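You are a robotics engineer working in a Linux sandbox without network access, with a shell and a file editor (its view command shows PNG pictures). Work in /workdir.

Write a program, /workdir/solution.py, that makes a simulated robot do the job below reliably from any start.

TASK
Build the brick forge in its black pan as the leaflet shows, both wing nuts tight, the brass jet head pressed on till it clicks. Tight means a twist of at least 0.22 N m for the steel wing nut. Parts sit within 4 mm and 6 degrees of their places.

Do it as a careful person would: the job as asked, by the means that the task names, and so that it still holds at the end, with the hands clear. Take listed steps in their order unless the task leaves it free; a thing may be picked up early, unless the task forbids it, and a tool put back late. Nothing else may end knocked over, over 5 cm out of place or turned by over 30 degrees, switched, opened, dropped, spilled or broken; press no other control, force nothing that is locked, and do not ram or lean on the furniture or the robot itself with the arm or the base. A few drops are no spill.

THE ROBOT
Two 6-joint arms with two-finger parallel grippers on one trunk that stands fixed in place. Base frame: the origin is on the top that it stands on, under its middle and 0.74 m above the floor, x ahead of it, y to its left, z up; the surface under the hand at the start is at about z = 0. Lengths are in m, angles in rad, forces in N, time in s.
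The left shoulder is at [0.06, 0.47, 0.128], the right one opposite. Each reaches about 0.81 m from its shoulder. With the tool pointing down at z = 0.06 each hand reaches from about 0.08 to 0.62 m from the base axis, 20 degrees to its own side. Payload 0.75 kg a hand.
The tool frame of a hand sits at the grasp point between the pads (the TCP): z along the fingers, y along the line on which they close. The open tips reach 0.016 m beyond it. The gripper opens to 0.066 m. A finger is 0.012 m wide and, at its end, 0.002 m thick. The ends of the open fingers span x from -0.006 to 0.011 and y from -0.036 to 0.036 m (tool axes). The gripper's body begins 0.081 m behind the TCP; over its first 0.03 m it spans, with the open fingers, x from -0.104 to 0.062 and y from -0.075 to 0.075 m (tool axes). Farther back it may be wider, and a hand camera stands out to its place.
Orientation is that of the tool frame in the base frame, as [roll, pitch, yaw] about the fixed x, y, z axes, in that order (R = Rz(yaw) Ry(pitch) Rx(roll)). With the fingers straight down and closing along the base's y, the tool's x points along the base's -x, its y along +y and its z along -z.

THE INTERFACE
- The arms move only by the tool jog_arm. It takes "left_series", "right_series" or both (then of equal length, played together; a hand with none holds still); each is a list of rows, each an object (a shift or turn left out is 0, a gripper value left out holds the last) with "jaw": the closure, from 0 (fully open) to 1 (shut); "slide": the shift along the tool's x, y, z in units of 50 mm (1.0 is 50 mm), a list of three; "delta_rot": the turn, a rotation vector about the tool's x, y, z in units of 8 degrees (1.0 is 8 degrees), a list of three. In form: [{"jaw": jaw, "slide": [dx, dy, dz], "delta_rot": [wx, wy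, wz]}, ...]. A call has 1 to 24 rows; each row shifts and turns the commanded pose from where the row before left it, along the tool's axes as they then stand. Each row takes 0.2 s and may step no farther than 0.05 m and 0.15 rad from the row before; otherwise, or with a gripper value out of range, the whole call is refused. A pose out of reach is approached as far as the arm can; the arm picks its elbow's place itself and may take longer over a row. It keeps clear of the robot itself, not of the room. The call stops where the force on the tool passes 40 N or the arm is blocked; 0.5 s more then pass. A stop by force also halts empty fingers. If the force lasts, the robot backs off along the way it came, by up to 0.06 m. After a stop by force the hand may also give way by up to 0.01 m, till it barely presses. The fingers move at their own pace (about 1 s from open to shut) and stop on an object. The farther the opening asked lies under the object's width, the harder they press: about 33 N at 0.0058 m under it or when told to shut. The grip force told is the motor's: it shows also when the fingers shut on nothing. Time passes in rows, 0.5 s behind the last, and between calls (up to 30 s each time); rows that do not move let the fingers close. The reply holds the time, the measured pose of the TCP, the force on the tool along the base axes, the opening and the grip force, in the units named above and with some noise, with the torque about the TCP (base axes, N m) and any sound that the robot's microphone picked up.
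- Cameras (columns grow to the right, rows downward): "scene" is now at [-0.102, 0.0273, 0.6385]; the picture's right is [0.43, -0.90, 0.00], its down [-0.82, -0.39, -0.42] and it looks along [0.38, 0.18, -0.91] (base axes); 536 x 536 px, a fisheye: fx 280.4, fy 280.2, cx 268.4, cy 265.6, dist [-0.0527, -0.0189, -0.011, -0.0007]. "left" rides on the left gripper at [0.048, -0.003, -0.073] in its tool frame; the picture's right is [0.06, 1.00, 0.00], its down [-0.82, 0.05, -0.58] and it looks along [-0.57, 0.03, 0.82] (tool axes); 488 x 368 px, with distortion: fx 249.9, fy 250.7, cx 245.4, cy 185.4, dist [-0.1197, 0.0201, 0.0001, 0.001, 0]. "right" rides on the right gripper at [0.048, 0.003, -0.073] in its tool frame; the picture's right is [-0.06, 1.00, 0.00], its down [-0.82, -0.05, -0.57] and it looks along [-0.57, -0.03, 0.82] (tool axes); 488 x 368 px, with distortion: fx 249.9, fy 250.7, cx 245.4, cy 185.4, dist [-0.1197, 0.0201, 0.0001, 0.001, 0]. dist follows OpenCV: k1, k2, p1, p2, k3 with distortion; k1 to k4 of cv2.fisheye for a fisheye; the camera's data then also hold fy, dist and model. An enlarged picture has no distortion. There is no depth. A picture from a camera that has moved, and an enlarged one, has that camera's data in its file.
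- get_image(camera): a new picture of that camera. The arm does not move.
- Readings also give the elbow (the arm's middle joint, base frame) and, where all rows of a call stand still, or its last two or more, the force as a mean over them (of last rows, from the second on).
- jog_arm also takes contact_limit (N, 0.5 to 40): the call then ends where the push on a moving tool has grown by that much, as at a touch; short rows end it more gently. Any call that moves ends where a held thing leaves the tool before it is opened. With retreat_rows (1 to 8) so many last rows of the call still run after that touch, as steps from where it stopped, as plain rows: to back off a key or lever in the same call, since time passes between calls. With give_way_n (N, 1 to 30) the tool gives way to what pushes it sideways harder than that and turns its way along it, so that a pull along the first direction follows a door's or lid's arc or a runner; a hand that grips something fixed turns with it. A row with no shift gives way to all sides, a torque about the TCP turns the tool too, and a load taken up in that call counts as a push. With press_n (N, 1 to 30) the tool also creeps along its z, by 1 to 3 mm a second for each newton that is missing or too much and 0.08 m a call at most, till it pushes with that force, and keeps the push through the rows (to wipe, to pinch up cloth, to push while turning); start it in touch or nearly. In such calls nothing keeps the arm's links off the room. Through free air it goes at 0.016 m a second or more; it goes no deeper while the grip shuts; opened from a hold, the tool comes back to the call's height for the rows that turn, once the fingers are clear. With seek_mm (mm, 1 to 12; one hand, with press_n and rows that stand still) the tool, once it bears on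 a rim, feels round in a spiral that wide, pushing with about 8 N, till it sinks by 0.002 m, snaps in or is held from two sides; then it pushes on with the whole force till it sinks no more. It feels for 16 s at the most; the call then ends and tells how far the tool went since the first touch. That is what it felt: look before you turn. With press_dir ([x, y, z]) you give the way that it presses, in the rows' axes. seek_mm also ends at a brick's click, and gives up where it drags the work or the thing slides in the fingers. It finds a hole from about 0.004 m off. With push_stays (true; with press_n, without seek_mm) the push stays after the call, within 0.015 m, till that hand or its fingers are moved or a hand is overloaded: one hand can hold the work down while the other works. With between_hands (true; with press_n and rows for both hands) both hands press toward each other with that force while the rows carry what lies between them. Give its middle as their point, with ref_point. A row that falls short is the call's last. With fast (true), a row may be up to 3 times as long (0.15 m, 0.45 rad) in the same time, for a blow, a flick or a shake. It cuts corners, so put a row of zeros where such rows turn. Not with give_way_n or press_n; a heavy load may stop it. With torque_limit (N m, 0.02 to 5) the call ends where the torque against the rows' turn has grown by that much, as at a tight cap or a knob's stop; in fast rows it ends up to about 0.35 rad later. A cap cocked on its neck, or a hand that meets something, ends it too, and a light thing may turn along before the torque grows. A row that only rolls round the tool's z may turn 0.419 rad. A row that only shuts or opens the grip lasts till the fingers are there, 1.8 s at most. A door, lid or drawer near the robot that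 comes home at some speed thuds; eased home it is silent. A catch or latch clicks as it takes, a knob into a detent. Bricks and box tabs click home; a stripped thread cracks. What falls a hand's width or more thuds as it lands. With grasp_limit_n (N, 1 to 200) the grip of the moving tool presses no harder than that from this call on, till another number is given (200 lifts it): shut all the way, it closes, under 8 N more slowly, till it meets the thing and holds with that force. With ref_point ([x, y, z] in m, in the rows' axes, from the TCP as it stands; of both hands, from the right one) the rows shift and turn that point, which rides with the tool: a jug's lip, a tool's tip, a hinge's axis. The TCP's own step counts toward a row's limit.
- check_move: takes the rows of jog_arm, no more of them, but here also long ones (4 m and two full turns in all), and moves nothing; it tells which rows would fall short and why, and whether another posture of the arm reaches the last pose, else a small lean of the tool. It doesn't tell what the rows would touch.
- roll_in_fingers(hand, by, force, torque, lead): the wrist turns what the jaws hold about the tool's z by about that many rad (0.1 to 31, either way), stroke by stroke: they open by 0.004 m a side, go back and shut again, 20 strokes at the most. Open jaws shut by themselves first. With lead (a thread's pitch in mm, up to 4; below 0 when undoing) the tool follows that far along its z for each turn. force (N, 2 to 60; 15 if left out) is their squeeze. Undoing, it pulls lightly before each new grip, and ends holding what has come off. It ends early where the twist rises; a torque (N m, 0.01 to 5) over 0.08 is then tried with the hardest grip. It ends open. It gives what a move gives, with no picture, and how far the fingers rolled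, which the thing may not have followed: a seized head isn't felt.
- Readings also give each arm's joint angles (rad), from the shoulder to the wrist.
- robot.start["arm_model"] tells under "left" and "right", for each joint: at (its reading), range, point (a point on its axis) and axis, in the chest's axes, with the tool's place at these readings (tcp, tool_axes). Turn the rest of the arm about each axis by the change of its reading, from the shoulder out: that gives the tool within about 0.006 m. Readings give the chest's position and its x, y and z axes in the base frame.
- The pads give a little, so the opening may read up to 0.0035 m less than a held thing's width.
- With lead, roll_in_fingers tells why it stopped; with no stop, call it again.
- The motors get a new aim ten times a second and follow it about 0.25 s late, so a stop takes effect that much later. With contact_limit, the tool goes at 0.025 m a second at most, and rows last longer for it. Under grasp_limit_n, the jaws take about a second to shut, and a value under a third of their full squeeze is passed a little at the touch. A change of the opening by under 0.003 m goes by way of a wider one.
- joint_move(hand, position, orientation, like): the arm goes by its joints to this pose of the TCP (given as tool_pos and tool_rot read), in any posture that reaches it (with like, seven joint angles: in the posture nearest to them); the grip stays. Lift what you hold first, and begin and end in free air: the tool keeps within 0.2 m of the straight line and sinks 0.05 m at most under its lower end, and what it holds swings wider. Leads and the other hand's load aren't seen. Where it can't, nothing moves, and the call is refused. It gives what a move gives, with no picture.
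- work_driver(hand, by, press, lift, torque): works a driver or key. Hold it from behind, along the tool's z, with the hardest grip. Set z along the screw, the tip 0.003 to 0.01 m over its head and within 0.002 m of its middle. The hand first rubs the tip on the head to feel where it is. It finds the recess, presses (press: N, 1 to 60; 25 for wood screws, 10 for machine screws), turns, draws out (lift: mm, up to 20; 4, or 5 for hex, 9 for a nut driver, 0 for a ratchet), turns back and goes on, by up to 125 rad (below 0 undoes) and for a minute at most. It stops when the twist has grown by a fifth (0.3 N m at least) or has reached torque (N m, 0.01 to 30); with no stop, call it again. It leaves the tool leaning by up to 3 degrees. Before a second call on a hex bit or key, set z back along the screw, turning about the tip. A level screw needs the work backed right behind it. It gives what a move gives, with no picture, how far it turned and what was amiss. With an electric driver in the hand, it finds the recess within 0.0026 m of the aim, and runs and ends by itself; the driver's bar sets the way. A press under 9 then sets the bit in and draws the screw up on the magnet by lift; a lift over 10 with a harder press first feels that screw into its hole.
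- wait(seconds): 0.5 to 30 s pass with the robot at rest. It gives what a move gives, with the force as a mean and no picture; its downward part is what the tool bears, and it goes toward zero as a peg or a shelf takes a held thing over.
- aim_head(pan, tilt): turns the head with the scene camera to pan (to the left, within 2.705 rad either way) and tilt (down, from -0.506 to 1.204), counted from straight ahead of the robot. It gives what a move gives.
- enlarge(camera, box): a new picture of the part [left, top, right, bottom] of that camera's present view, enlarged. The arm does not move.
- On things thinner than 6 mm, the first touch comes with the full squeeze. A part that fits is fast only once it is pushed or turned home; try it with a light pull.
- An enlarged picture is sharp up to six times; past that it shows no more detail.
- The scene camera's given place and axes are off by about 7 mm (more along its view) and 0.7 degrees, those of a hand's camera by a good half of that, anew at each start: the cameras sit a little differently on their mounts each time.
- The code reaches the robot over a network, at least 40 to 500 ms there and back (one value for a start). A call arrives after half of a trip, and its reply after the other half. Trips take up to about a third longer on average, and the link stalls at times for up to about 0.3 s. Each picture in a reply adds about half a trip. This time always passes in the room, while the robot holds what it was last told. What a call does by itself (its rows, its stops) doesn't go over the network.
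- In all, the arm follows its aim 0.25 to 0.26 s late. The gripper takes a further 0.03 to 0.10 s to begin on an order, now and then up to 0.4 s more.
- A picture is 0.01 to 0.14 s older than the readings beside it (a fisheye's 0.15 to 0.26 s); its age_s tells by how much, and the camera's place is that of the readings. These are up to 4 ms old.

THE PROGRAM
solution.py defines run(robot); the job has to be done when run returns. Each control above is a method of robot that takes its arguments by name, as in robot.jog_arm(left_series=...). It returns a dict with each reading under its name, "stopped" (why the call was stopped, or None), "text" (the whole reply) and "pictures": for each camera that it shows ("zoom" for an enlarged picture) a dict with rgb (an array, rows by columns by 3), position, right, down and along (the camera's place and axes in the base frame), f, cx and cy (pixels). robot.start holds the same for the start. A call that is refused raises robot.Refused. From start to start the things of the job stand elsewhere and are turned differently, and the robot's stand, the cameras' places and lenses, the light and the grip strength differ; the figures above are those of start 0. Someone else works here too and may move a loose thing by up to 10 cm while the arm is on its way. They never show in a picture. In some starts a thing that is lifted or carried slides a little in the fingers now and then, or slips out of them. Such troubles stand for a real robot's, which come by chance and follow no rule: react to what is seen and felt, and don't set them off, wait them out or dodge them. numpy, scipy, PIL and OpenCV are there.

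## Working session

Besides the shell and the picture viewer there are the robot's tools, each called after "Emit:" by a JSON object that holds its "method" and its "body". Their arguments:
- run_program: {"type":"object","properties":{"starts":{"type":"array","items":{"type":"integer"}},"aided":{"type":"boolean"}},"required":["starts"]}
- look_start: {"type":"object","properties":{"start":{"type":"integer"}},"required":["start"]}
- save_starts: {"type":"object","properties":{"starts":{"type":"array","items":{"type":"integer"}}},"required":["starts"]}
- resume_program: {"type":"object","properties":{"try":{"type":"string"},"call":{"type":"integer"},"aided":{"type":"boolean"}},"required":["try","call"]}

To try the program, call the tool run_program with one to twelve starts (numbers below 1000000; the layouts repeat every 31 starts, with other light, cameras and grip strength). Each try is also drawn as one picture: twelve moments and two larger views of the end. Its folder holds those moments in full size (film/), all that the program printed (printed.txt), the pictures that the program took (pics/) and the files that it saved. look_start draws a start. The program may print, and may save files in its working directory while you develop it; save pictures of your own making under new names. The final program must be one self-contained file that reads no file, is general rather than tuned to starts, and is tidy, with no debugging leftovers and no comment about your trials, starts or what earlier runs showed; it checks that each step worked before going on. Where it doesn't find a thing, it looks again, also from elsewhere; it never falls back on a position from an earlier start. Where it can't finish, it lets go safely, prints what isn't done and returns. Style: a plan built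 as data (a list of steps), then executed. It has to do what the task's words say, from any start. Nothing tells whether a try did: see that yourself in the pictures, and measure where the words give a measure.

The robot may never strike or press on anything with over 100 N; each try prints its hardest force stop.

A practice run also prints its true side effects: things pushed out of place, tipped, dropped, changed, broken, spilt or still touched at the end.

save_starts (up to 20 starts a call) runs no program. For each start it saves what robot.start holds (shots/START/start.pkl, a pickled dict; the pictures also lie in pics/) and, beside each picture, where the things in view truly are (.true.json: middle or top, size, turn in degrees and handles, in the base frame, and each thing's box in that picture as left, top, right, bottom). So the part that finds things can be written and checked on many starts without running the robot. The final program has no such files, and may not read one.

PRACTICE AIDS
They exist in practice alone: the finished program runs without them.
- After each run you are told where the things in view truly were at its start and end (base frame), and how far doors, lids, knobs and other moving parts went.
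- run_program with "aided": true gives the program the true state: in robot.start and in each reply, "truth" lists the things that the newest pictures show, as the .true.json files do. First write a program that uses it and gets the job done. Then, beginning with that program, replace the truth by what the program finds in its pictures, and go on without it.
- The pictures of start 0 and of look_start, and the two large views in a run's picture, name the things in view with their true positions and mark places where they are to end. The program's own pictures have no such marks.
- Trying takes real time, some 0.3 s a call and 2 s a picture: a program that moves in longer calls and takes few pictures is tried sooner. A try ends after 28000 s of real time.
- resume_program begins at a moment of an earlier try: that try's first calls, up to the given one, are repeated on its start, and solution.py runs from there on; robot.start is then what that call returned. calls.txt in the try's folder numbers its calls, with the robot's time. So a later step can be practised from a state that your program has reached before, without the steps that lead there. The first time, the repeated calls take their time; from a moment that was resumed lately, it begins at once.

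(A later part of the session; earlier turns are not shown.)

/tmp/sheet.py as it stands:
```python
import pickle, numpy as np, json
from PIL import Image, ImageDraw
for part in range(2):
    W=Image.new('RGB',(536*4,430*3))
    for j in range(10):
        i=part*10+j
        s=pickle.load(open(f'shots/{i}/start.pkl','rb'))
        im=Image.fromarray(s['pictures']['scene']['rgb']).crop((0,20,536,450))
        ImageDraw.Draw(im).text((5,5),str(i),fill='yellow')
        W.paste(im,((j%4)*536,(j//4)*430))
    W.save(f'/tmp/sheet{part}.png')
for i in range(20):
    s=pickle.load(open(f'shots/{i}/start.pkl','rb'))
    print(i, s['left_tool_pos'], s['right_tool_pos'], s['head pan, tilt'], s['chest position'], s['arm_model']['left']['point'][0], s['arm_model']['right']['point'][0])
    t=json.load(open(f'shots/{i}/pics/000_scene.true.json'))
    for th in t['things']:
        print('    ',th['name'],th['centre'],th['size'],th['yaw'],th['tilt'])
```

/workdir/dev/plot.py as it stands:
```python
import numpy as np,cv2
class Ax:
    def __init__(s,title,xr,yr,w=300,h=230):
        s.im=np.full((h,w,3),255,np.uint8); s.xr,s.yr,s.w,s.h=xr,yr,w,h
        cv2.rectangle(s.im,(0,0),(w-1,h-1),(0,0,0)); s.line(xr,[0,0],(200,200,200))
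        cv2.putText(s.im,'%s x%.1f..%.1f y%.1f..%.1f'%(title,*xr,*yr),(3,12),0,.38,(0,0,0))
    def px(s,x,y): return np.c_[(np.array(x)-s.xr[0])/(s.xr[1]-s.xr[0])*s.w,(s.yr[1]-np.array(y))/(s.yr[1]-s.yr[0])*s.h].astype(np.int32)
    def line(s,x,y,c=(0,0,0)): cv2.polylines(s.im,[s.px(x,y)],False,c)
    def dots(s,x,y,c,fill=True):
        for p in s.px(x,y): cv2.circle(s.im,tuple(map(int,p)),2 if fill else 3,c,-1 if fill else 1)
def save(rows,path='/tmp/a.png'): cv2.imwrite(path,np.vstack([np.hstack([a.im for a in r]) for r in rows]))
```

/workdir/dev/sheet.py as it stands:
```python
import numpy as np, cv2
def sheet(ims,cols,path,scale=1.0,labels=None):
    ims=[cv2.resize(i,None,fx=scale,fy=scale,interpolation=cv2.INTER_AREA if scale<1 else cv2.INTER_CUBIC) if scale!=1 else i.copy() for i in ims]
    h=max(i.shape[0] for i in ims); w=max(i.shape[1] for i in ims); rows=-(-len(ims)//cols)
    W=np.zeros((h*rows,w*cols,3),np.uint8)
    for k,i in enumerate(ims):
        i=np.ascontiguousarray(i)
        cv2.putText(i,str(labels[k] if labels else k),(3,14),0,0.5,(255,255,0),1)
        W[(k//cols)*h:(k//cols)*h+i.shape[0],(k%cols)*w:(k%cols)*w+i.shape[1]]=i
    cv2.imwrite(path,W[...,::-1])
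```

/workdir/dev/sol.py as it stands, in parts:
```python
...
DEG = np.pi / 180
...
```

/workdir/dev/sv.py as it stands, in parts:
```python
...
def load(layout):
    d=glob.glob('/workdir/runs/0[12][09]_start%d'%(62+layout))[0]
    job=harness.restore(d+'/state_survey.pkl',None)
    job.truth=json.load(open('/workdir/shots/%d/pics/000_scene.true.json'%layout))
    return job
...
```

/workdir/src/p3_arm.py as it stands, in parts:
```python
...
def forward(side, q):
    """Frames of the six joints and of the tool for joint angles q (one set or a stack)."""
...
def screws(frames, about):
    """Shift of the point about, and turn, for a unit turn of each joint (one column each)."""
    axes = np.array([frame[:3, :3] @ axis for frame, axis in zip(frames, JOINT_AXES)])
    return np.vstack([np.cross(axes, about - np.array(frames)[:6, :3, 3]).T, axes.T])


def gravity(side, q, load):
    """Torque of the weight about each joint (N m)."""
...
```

View /tmp/a.png

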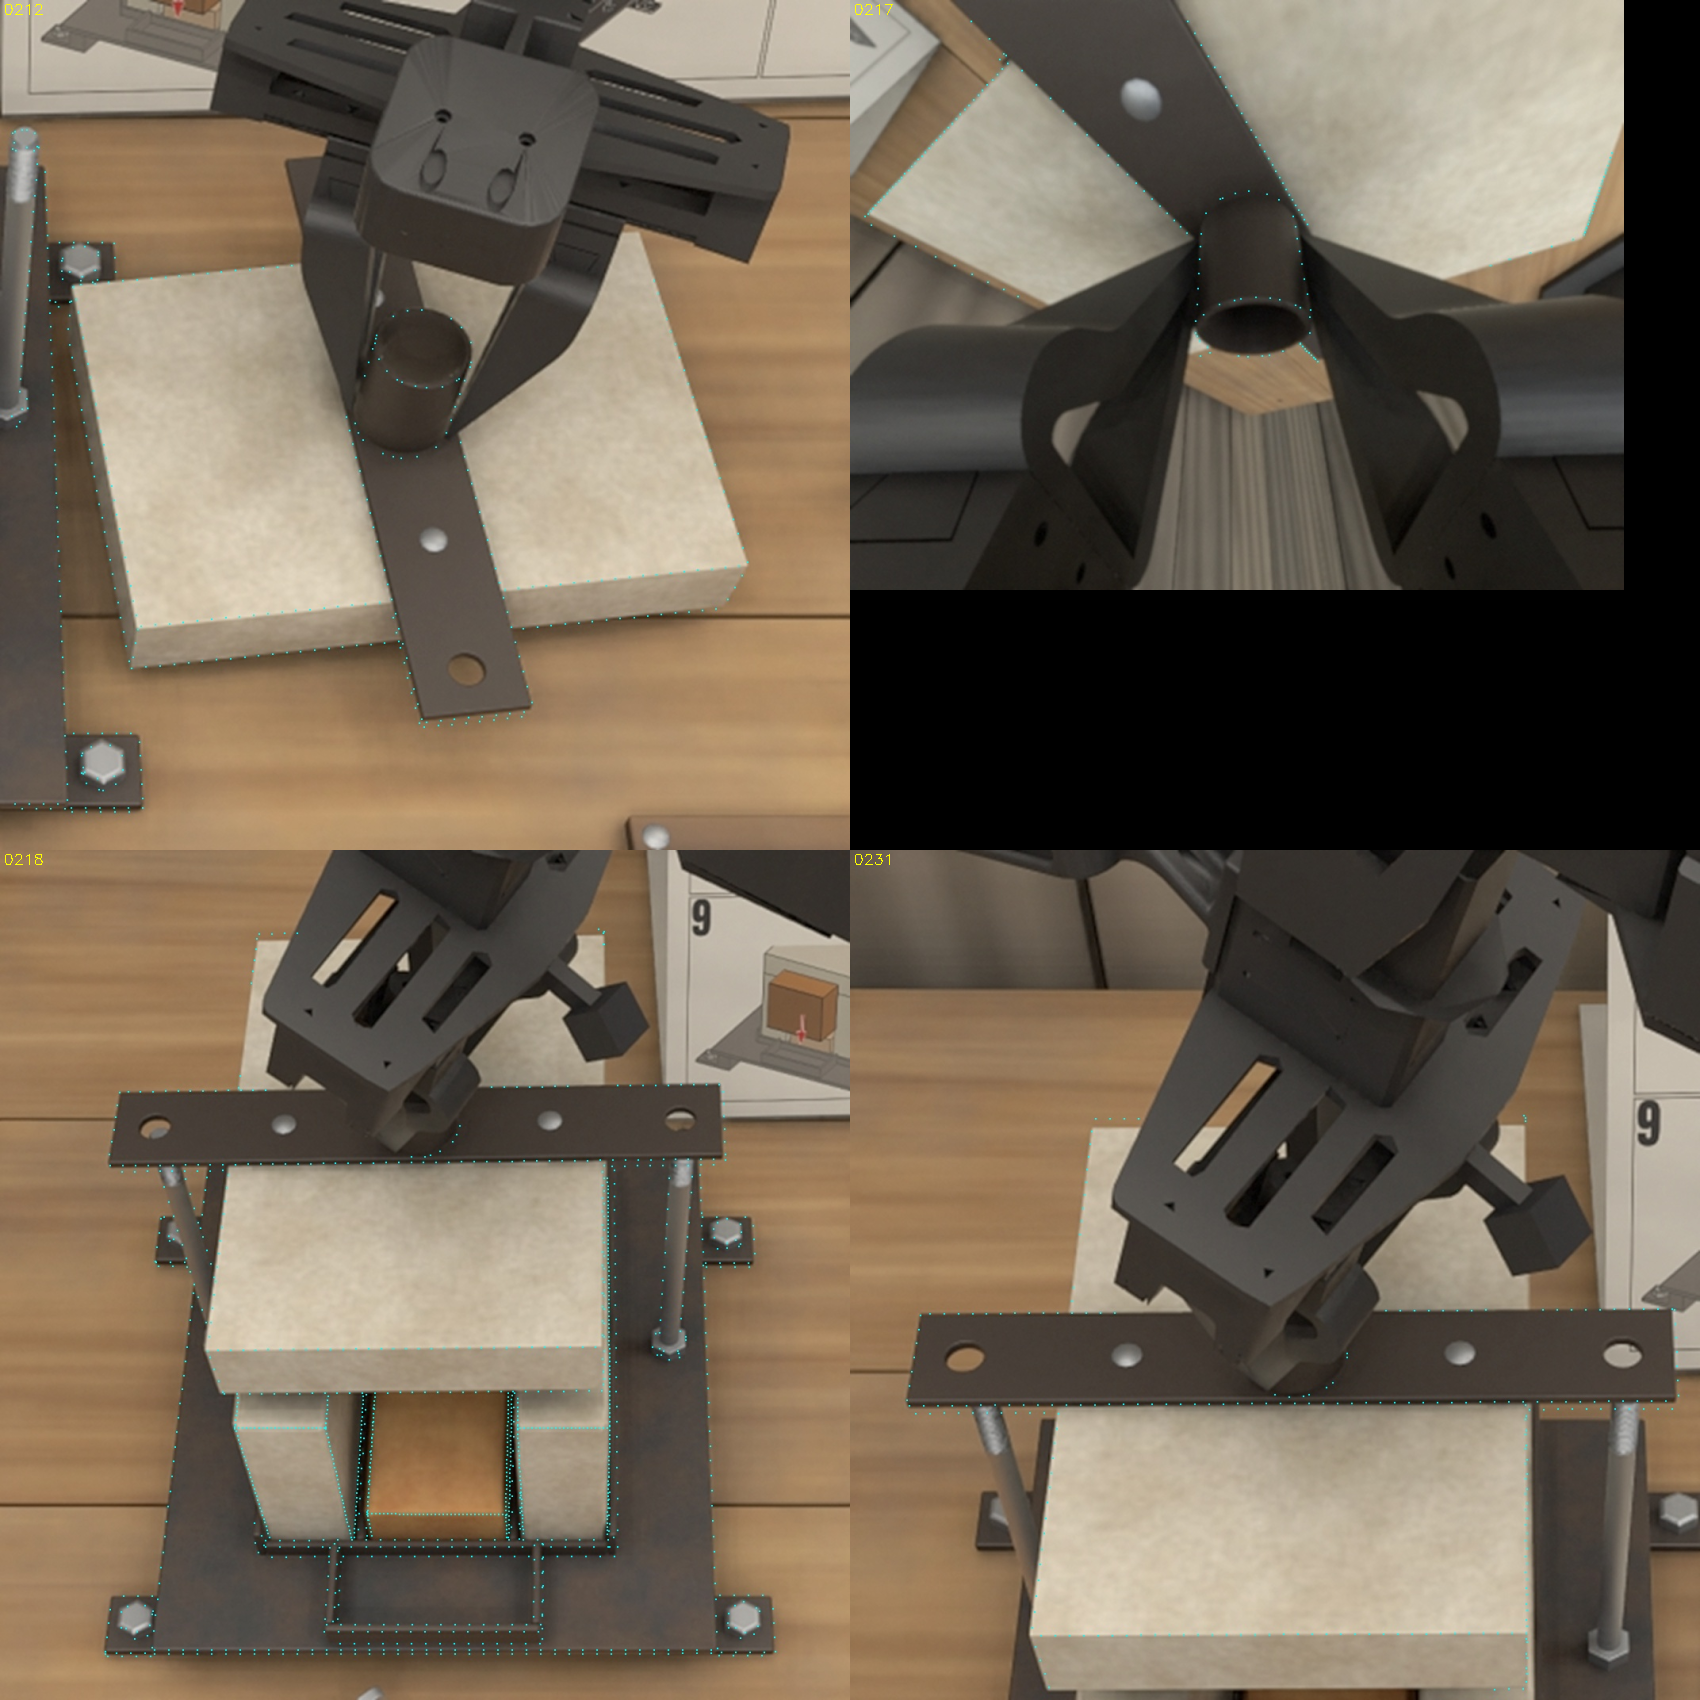

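```bash
cd /workdir/dev; export OMP_NUM_THREADS=1 OPENBLAS_NUM_THREADS=1; cat > jl.py <<'E'
from dv import *
import sys
run,a,b=sys.argv[1],int(sys.argv[2]),int(sys.argv[3])
recs,moves=pickle.load(open(min(glob.glob('/workdir/runs/%s*'%run),key=len)+'/recs.pkl','rb')); R={r[0]:r[3] for r in recs}
for m in moves:
    if a<=m['n']<=b:
        s=m['side']; print(m['n'],'t%.0f'%R[m['n']]['time_s'],'q',m['q'][[1,2,4]].round(3),'moved',((m['q']-m['q0'])/DEG)[[1,2,4]].round(1),'aim-q',((m['aim']-m['q'])/DEG)[[1,2,4]].round(1),'cmd-q',((m['cmd']-m['q'])/DEG)[[1,2,4]].round(1),'g',gravity(s,m['q'],m['load'])[[1,2]].round(1),'F',R[m['n']][s+'_contact_force'],'z',R[m['n']][s+'_tool_pos'][2])
E
python3 jl.py 026_start4 218 225; echo; python3 jl.py 026_start3 214 227; echo;  python3 jl.py 026_start13 205 235; python3 - <<'E'
import pickle
recs,moves=pickle.load(open('/workdir/runs/026_start4/recs.pkl','rb'))
print([r for r in recs if r[0]==223][0][3]['text'][-700:])
E
```

```text
218 t326 q [-0.01  1.69  1.12] moved [ -9.4 -18.4  28.3] aim-q [-0.3 -0.2 -0.1] cmd-q [-2.1 -1.4 -0.2] g [6.5 5.1] F [1.8, 0.8, -9.4] z 0.2089
219 t330 q [0.61 0.69 1.52] moved [ 36.  -57.2  22.8] aim-q [-0.4 -0.  -0.1] cmd-q [-1.  -1.2 -0.1] g [10.3  4.9] F [-4.7, -8.1, -10.4] z 0.229
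220 t331 q [0.61 0.87 1.38] moved [-0.2 10.2 -7.9] aim-q [-2.5  0.7 -0.7] cmd-q [-5.4  0.3 -1.1] g [10.4  5. ] F [12.5, 20.5, -1.5] z 0.1764
223 t335 q [0.61 0.89 1.37] moved [-0.1  0.9 -0.8] aim-q [-2.2 -0.5  0.4] cmd-q [-7.  -0.3 -0.6] g [10.4  5. ] F [16.2, 27.1, -5.1] z 0.1729
224 t337 q [0.6  0.87 1.39] moved [-0.2 -1.   0.9] aim-q [-2.1  0.6 -0.5] cmd-q [-7.8 -0.4 -0.8] g [10.4  5. ] F [13.2, 21.8, -8.0] z 0.1801
225 t339 q [0.61 0.88 1.38] moved [ 0.1  0.7 -0.1] aim-q [-1.9 -0.6  0. ] cmd-q [-1.7 -0.8 -0.2] g [10.4  5. ] F [-2.1, -4.0, -7.2] z 0.1751

215 t375 q [0.7  0.55 1.55] moved [ 22.5 -37.9 -14.6] aim-q [ 0.9  0.  -0.6] cmd-q [-2.  -0.3 -1.1] g [10.7  4.9] F [-2.1, -4.1, -7.2] z 0.2261
216 t376 q [0.69 0.73 1.41] moved [-0.4 10.4 -8.3] aim-q [-1.4 -0.3  0.4] cmd-q [-3.7 -0.6 -0.4] g [10.8  5.1] F [7.7, 17.6, -2.5] z 0.1753
219 t380 q [0.69 0.72 1.42] moved [-0.1 -0.5  0.4] aim-q [-1.4  0.3 -0.1] cmd-q [-4.8 -1.1 -0.2] g [10.8  5.1] F [3.7, 9.9, -8.7] z 0.1793
220 t382 q [0.69 0.71 1.42] moved [-0.1 -0.7  0.5] aim-q [-1.2  0.7 -0.3] cmd-q [-5.3 -0.6 -0.5] g [10.8  5.1] F [7.2, 14.1, -6.9] z 0.184
221 t383 q [0.68 0.73 1.42] moved [-0.1  0.8 -0.1] aim-q [-0.8 -0.5  0.1] cmd-q [-5.5 -0.5 -0.2] g [10.8  5. ] F [10.6, 20.4, -4.8] z 0.1805
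222 t385 q [0.68 0.72 1.41] moved [-0.  -0.5 -0.5] aim-q [-1.   0.3  0.3] cmd-q [-6.  -0.9 -0.3] g [10.8  5.1] F [14.0, 25.2, -4.1] z 0.1846
223 t386 q [0.68 0.73 1.42] moved [-0.1  0.9  0.3] aim-q [-0.8 -0.6  0.1] cmd-q [-6.3 -0.7 -0. ] g [10.8  5. ] F [12.8, 25.1, -4.7] z 0.1799
224 t388 q [0.68 0.72 1.41] moved [-0.1 -0.6 -0.4] aim-q [-0.8  0.3  0.3] cmd-q [-6.7 -1.  -0.1] g [10.8  5.1] F [16.7, 33.4, -2.0] z 0.1857
225 t390 q [0.68 0.74 1.41] moved [-0.1  0.9  0.3] aim-q [-0.7 -0.7  0.1] cmd-q [-6.9 -1.   0.2] g [10.7  5.1] F [18.0, 34.4, -2.2] z 0.1806
226 t392 q [0.68 0.71 1.42] moved [-0.1 -1.3  0.3] aim-q [-0.8  0.9 -0.4] cmd-q [-7.3 -0.7 -0.6] g [10.7  5.1] F [16.5, 31.1, -3.6] z 0.1892
227 t393 q [0.68 0.73 1.41] moved [-0.   0.7 -0.5] aim-q [-0.2  0.8 -0.4] cmd-q [-1.7 -0.8 -0.2] g [10.7  5.1] F [-1.6, -2.4, -5.6] z 0.1856

206 t348 q [0.33 1.78 1.4 ] moved [-0.9 -0.8  2.2] aim-q [-0.5 -0.2  0.1] cmd-q [-2.4 -0.9  0.4] g [7.2 3.5] F [0.9, 0.2, -7.9] z 0.0625
209 t352 q [0.22 1.64 1.65] moved [-6.3 -8.1 13.9] aim-q [-0.2 -0.2  0. ] cmd-q [-2.2 -1.1  0.5] g [6.9 3.9] F [1.3, 1.2, -8.7] z 0.1473
211 t360 q [0.71 0.58 1.42] moved [ 27.9 -60.6 -12.9] aim-q [-0.3 -0.  -0. ] cmd-q [-1.  -1.3 -0.5] g [10.9  5.1] F [-5.3, -9.0, -9.1] z 0.2196
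212 t361 q [0.7  0.74 1.3 ] moved [-0.6  9.1 -6.9] aim-q [-2.   0.9 -0.7] cmd-q [-5.1  0.5 -1.2] g [11.   5.2] F [13.3, 19.9, 0.5] z 0.1766
215 t365 q [0.69 0.69 1.35] moved [-0.1 -2.7  3. ] aim-q [-0.1 -0.4  0.2] cmd-q [-4.6 -1.  -0.4] g [10.9  5.2] F [5.8, 8.4, -7.6] z 0.1916
216 t366 q [0.69 0.72 1.33] moved [-0.1  1.5 -1.4] aim-q [ 0.1 -0.6  0.5] cmd-q [-4.4 -0.5 -0.4] g [10.9  5.2] F [11.0, 17.1, -3.6] z 0.1844
219 t370 q [0.69 0.73 1.32] moved [-0.2  0.6 -0.5] aim-q [ 0.   0.5 -0.3] cmd-q [-4.4  0.2 -0.8] g [10.9  5.2] F [10.0, 15.6, -3.0] z 0.1832
220 t371 q [0.69 0.75 1.3 ] moved [-0.   1.5 -1. ] aim-q [-0.1 -0.7  0.4] cmd-q [-4.4 -0.7 -0.3] g [10.9  5.2] F [11.3, 17.7, -4.0] z 0.175
221 t372 q [0.69 0.76 1.3 ] moved [-0.1  0.2  0.1] aim-q [-0.4 -0.1 -0.3] cmd-q [-4.7 -0.5 -0.8] g [10.9  5.2] F [6.6, 11.5, -7.1] z 0.1748
222 t374 q [0.69 0.74 1.3 ] moved [-0.  -0.8 -0.3] aim-q [-0.4  0.8 -0. ] cmd-q [-4.9 -0.6 -0.7] g [10.9  5.2] F [5.8, 10.2, -8.6] z 0.1813
223 t375 q [0.69 0.77 1.3 ] moved [-0.1  1.5 -0. ] aim-q [-0.2 -0.9  0.1] cmd-q [-4.9 -0.9 -0.2] g [10.9  5.2] F [15.0, 22.9, -3.7] z 0.1721
224 t376 q [0.69 0.75 1.29] moved [-0.1 -0.9 -0.6] aim-q [-0.4  0.5  0.3] cmd-q [-5.1 -0.9 -0.3] g [10.9  5.2] F [13.4, 21.8, -3.8] z 0.1795
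225 t378 q [0.68 0.75 1.31] moved [-0.   0.   1.2] aim-q [-0.3  0.4 -0.8] cmd-q [-5.2  0.1 -0.9] g [10.9  5.2] F [8.2, 11.9, -7.7] z 0.1783
226 t378 q [0.68 0.76 1.3 ] moved [-0.1  0.1 -0.4] aim-q [-0.  -0.1 -0.2] cmd-q [-5.1 -0.1 -1.1] g [10.9  5.2] F [8.3, 14.2, -6.0] z 0.1787
227 t381 q [0.66 0.87 1.2 ] moved [-1.6  6.4 -6. ] aim-q [ 0.6 -0.6  0.7] cmd-q [-4.  -0.7 -0.2] g [10.9  5.3] F [10.7, 17.0, -2.3] z 0.1616
228 t382 q [0.66 0.87 1.19] moved [-0.1  0.2 -0.2] aim-q [ 0.7 -0.2  0.3] cmd-q [-2.1 -0.3 -0.3] g [10.8  5.3] F [1.6, 2.4, -4.7] z 0.1617
233 t389 q [0.5  0.9  1.24] moved [-7.5  1.6  3.7] aim-q [ 2.  -0.7  0.9] cmd-q [-1.8 -0.6  0.5] g [7.5 3.6] F [4.5, 7.4, -0.2] z 0.2393
2, -0.2]
left_torque: [0.01, -0.02, 0.0]
left_opening: 0.04
left_gripper_force: 0.0
left_joint angles: [-0.204, -0.408, 0.0, 1.662, 0.037, 1.911, -0.017]
left_elbow: [-0.0035, 0.46, 0.4267]
right_tool_pos: [0.3872, 0.003, 0.1729]
right_tool_rot: [3.133, 0.309, -2.599]
right_contact_force: [16.2, 27.1, -5.1]
right_torque: [-0.07, 0.02, -0.02]
right_opening: 0.0286
right_gripper_force: 25.1
right_joint angles: [1.011, 0.609, 0.0, 0.885, -0.131, 1.368, 0.473]
right_elbow: [0.1782, -0.2815, 0.3397]
right joints allow a turn about the tool's z of: [2.443, -3.491]
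chest position: [-0.0, 0.0, 0.1281]
chest axes: [[1.0, 0.0, -0.0001], [0.0, 1.0, 0.0], [0.0001, 0.0, 1.0]]
head pan, tilt: [0.0, 1.098]
```

```bash
cd /workdir/dev; export OMP_NUM_THREADS=1 OPENBLAS_NUM_THREADS=1; cat > lim.py <<'E'
from dv import *
from plot import *
axs=[]
for d in sorted(glob.glob('/workdir/runs/026*')):
    recs,moves=pickle.load(open(d+'/recs.pkl','rb')); ax=Ax(d[-8:],(5,13),(-1,8),400,300); axs.append(ax)
    for x in range(6,13): ax.line([x,x],[-1,8],(225,225,225))
    for y in range(1,8): ax.line([5,13],[y,y],(225,225,225))
    for m in moves:
        if m['stop'] or not m['free']: continue
        g=gravity(m['side'],m['q'],m['load'])[1]; mv=(m['q']-m['q0'])[1]/DEG; lag=-(m['cmd']-m['q'])[1]/DEG
        if m['way'][1]<0: ax.dots([g],[lag],(0,150,0) if mv<-.5 else (0,0,255),m['side']=='left')
        elif mv>.3: ax.dots([g],[lag],(255,0,0),m['side']=='left')
save([axs[i:i+4] for i in (0,4,8)])
E
python3 lim.py
```

```text
(no output)
```

View /tmp/a.png

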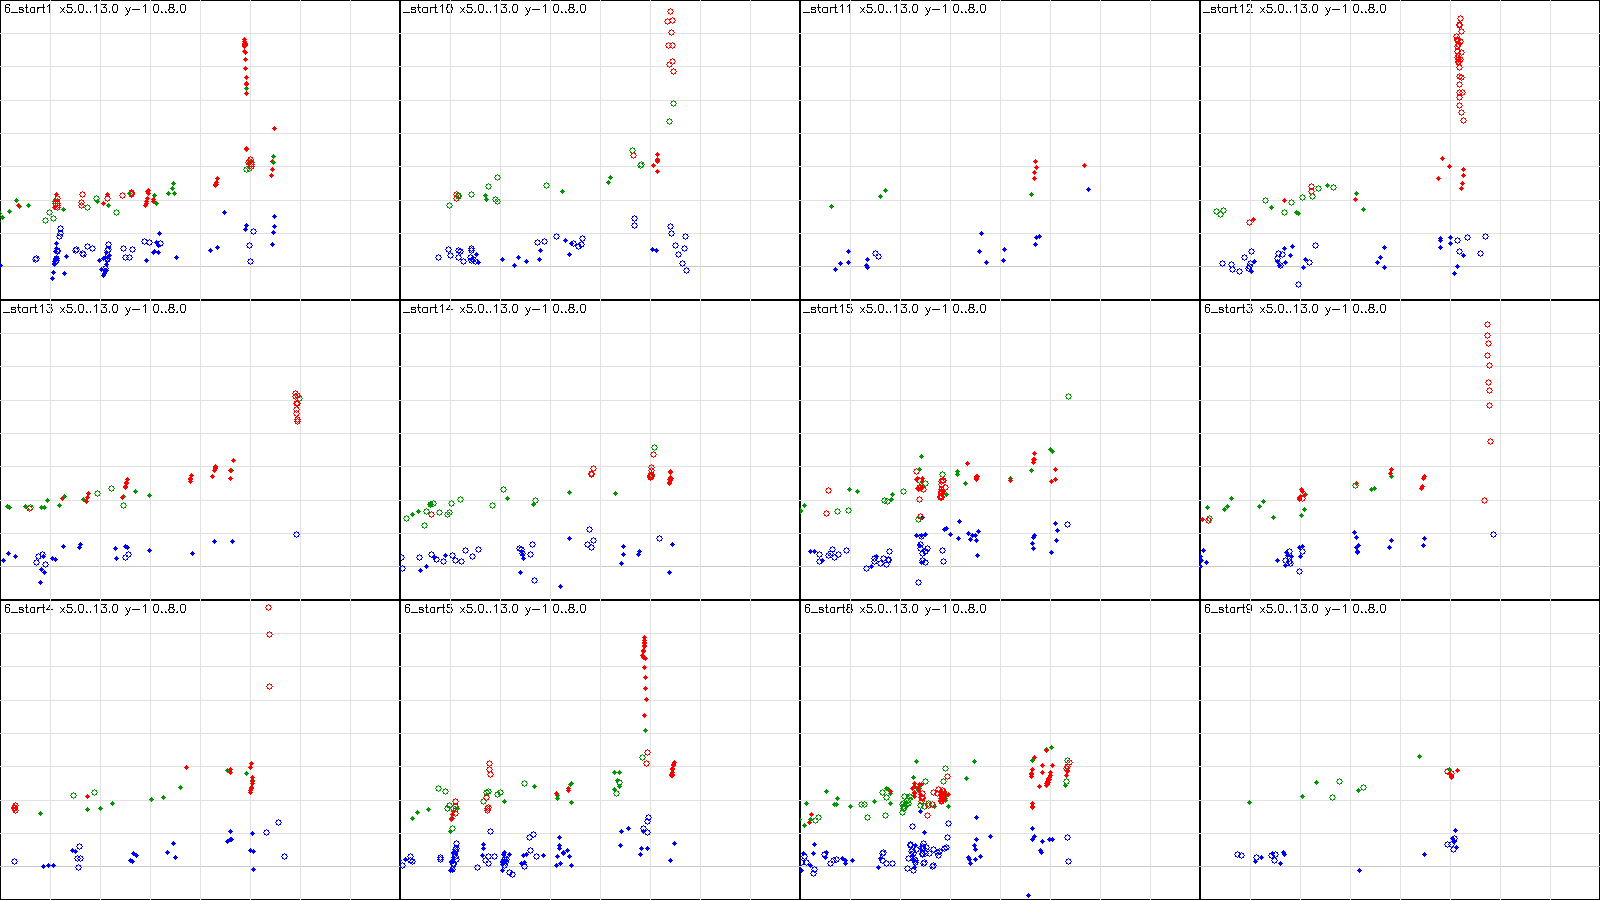

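```bash
cd /workdir/dev; export OMP_NUM_THREADS=1 OPENBLAS_NUM_THREADS=1; cat > lim2.py <<'E'
from dv import *
import collections
# joint torques from the force readings: tau = J^T (F, T); friction by way
A=[];y=[];loads=[0,.03,.1,.2,.25,.3,.45]
per=collections.defaultdict(list)
for d in sorted(glob.glob('/workdir/runs/026*')):
    recs,moves=pickle.load(open(d+'/recs.pkl','rb')); R={r[0]:r[3] for r in recs}; row={}
    for m in moves:
        if m['stop'] or not m['free']: continue
        s=m['side']; r=R[m['n']]; fr=forward(s,m['q']); J=screws(fr,fr[-1][:3,3]); tau=J.T@np.r_[r[s+'_contact_force'],r[s+'_torque']]
        mv=(m['q']-m['q0'])/DEG; lever=-(J[2])*9.81
        if abs(mv[2])>1 and np.sign(mv[2])==m['way'][2]: row.setdefault((m['load'],m['way'][2]),[]).append(tau[2]/lever[2]); per[m['load'],m['way'][2]].append(tau[2]/lever[2])
    print(d[-7:],*['%.2f:%.2f'%(l,(np.median(row[l,1])+np.median(row[l,-1]))/2) for l in loads if (l,1) in row and (l,-1) in row])
for l in loads: print(l,[(w,round(np.median(per[l,w]),2),len(per[l,w])) for w in (-1,1) if per[l,w]])
E
python3 lim2.py; python3 jl.py 026_start11 84 90; python3 jl.py 026_start5 52 70 | cut -c1-170
```

```text
_start1 0.00:0.13 0.03:0.05 0.20:-0.07 0.25:0.24 0.30:0.33 0.45:0.38
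start10 0.00:0.13 0.20:0.23 0.25:0.11 0.30:0.30 0.45:0.60
start11 0.00:0.16 0.20:0.33
start12 0.00:0.11 0.20:0.60 0.25:0.26 0.30:0.42 0.45:0.22
start13 0.00:0.12 0.20:0.53 0.25:0.01 0.30:0.28 0.45:0.03
start14 0.00:0.16 0.10:0.24 0.20:0.53 0.25:0.22 0.30:0.31 0.45:0.38
start15 0.00:0.14 0.03:-0.10 0.10:-0.06 0.20:0.29 0.25:0.13 0.30:0.27 0.45:0.66
_start3 0.00:0.03 0.20:0.56 0.25:-0.07 0.30:0.38 0.45:0.37
_start4 0.00:0.10 0.20:0.36 0.25:-0.01 0.30:0.37 0.45:0.15
_start5 0.00:0.14 0.03:0.15 0.20:-0.25 0.25:0.15 0.30:0.19 0.45:0.46
_start8 0.00:0.12 0.03:-0.10 0.10:-0.01 0.20:0.13 0.25:0.29 0.30:0.17 0.45:0.72
_start9 0.00:0.16 0.20:0.33 0.25:0.15 0.30:0.20
0 [(-1, np.float64(0.53), 363), (1, np.float64(-0.28), 378)]
0.03 [(-1, np.float64(0.37), 27), (1, np.float64(-0.61), 20)]
0.1 [(-1, np.float64(0.41), 15), (1, np.float64(-0.46), 15)]
0.2 [(-1, np.float64(0.7), 34), (1, np.float64(-0.13), 33)]
0.25 [(-1, np.float64(0.53), 39), (1, np.float64(-0.38), 31)]
0.3 [(-1, np.float64(0.59), 64), (1, np.float64(0.03), 41)]
0.45 [(-1, np.float64(1.21), 53), (1, np.float64(-0.35), 35)]
85 t173 q [0.94 0.64 1.16] moved [ 0.2 -2.6  2.5] aim-q [-0.4  0.2 -0.1] cmd-q [-3.  -1.2  0. ] g [10.7  4.5] F [1.4, -1.3, -6.6] z 0.0783
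88 t177 q [0.99 0.47 1.29] moved [ 2.6 -9.9  8. ] aim-q [-1.6  1.4 -1. ] cmd-q [-2.3  0.1 -0.9] g [10.8  4.5] F [-4.2, 2.3, -4.2] z 0.1016
89 t178 q [0.98 0.51 1.36] moved [-0.3  2.2  3.5] aim-q [-12.5  13.2  -0.7] cmd-q [-1.7 -0.7 -0.1] g [10.7  4.4] F [-9.4, 7.1, -4.1] z 0.0895
52 t119 q [0.89 0.62 1.48] moved [  75.8 -108.2   20.7] aim-q [ 0.  -1.   0.5] cmd-q [-0.6 -2.   0.7] g [10.  4.] F [-4.2, 9.8, -5.2] z 0.1072
53 t120 q [0.89 0.7  1.41] moved [ 0.   4.8 -4.1] aim-q [-0.3  0.2 -0.4] cmd-q [-0.9 -0.7 -0.3] g [10.  4.] F [1.8, -3.8, -2.7] z 0.0818
56 t123 q [0.88 0.76 1.36] moved [-0.7  3.3 -2.9] aim-q [-1.3  0.3 -0.1] cmd-q [-4.1 -0.5 -0.2] g [9.9 4. ] F [8.3, -18.0, -5.8] z 0.0713
57 t124 q [0.88 0.77 1.36] moved [-0.1  0.6  0.4] aim-q [-1.1 -0.5 -0.2] cmd-q [-4.5 -1.1 -0. ] g [9.9 4. ] F [6.6, -14.5, -7.7] z 0.0689
58 t126 q [0.88 0.75 1.35] moved [-0.1 -1.  -0.5] aim-q [-1.   0.5  0.2] cmd-q [-5.  -1.1 -0.1] g [9.9 4.1] F [5.9, -12.0, -9.0] z 0.0757
59 t127 q [0.88 0.76 1.36] moved [-0.1  0.3  0.4] aim-q [-0.8 -0.  -0. ] cmd-q [-5.3 -0.6  0.1] g [9.9 4.1] F [9.7, -20.3, -7.5] z 0.0747
60 t129 q [0.88 0.76 1.36] moved [-0.1  0.1  0.2] aim-q [-0.8 -0.  -0.2] cmd-q [-5.7 -0.6 -0. ] g [9.9 4. ] F [12.5, -27.4, -7.1] z 0.0753
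61 t130 q [0.87 0.76 1.36] moved [-0.1  0.2 -0.3] aim-q [-0.7 -0.2  0. ] cmd-q [-6.  -0.8 -0.3] g [9.9 4. ] F [7.5, -15.7, -10.0] z 0.0744
62 t131 q [0.87 0.75 1.35] moved [-0.1 -0.6 -0.3] aim-q [-0.7  0.4  0.3] cmd-q [-6.3 -1.   0. ] g [9.9 4.1] F [13.2, -29.9, -8.0] z 0.079
63 t132 q [0.87 0.78 1.35] moved [-0.1  1.7 -0.2] aim-q [-0.6 -1.3  0.5] cmd-q [-6.5 -1.7  0.8] g [9.9 4. ] F [15.2, -32.9, -9.1] z 0.0702
64 t134 q [0.87 0.76 1.36] moved [-0.1 -1.2  0.6] aim-q [-0.8  0.5 -0.5] cmd-q [-6.9 -1.4 -0. ] g [9.9 4.1] F [14.0, -32.3, -9.7] z 0.0779
65 t135 q [0.87 0.79 1.32] moved [-0.   1.6 -2.2] aim-q [-0.3 -0.1  0.4] cmd-q [-6.6 -0.9  0.2] g [9.9 4.1] F [13.8, -33.2, -8.7] z 0.0698
66 t136 q [0.87 0.79 1.33] moved [-0.1  0.2  0.3] aim-q [-0.3 -0.2  0. ] cmd-q [-6.7 -1.1  0.5] g [9.9 4.1] F [12.1, -27.0, -10.2] z 0.069
67 t137 q [0.87 0.78 1.33] moved [-0.1 -0.7  0.3] aim-q [-0.2  0.5 -0.2] cmd-q [-6.8 -1.2  0.2] g [9.9 4.1] F [12.5, -29.1, -9.2] z 0.0738
68 t138 q [0.87 0.78 1.34] moved [-0.  -0.   0.4] aim-q [-0.1  0.3 -0.5] cmd-q [-6.7 -0.4 -0.1] g [9.9 4.1] F [10.3, -25.2, -10.1] z 0.0741
69 t139 q [0.87 0.78 1.33] moved [-0.  -0.  -0.3] aim-q [ 0.   0.2 -0.1] cmd-q [-6.6 -0.4 -0.4] g [9.9 4.1] F [14.5, -31.2, -8.5] z 0.0746
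```

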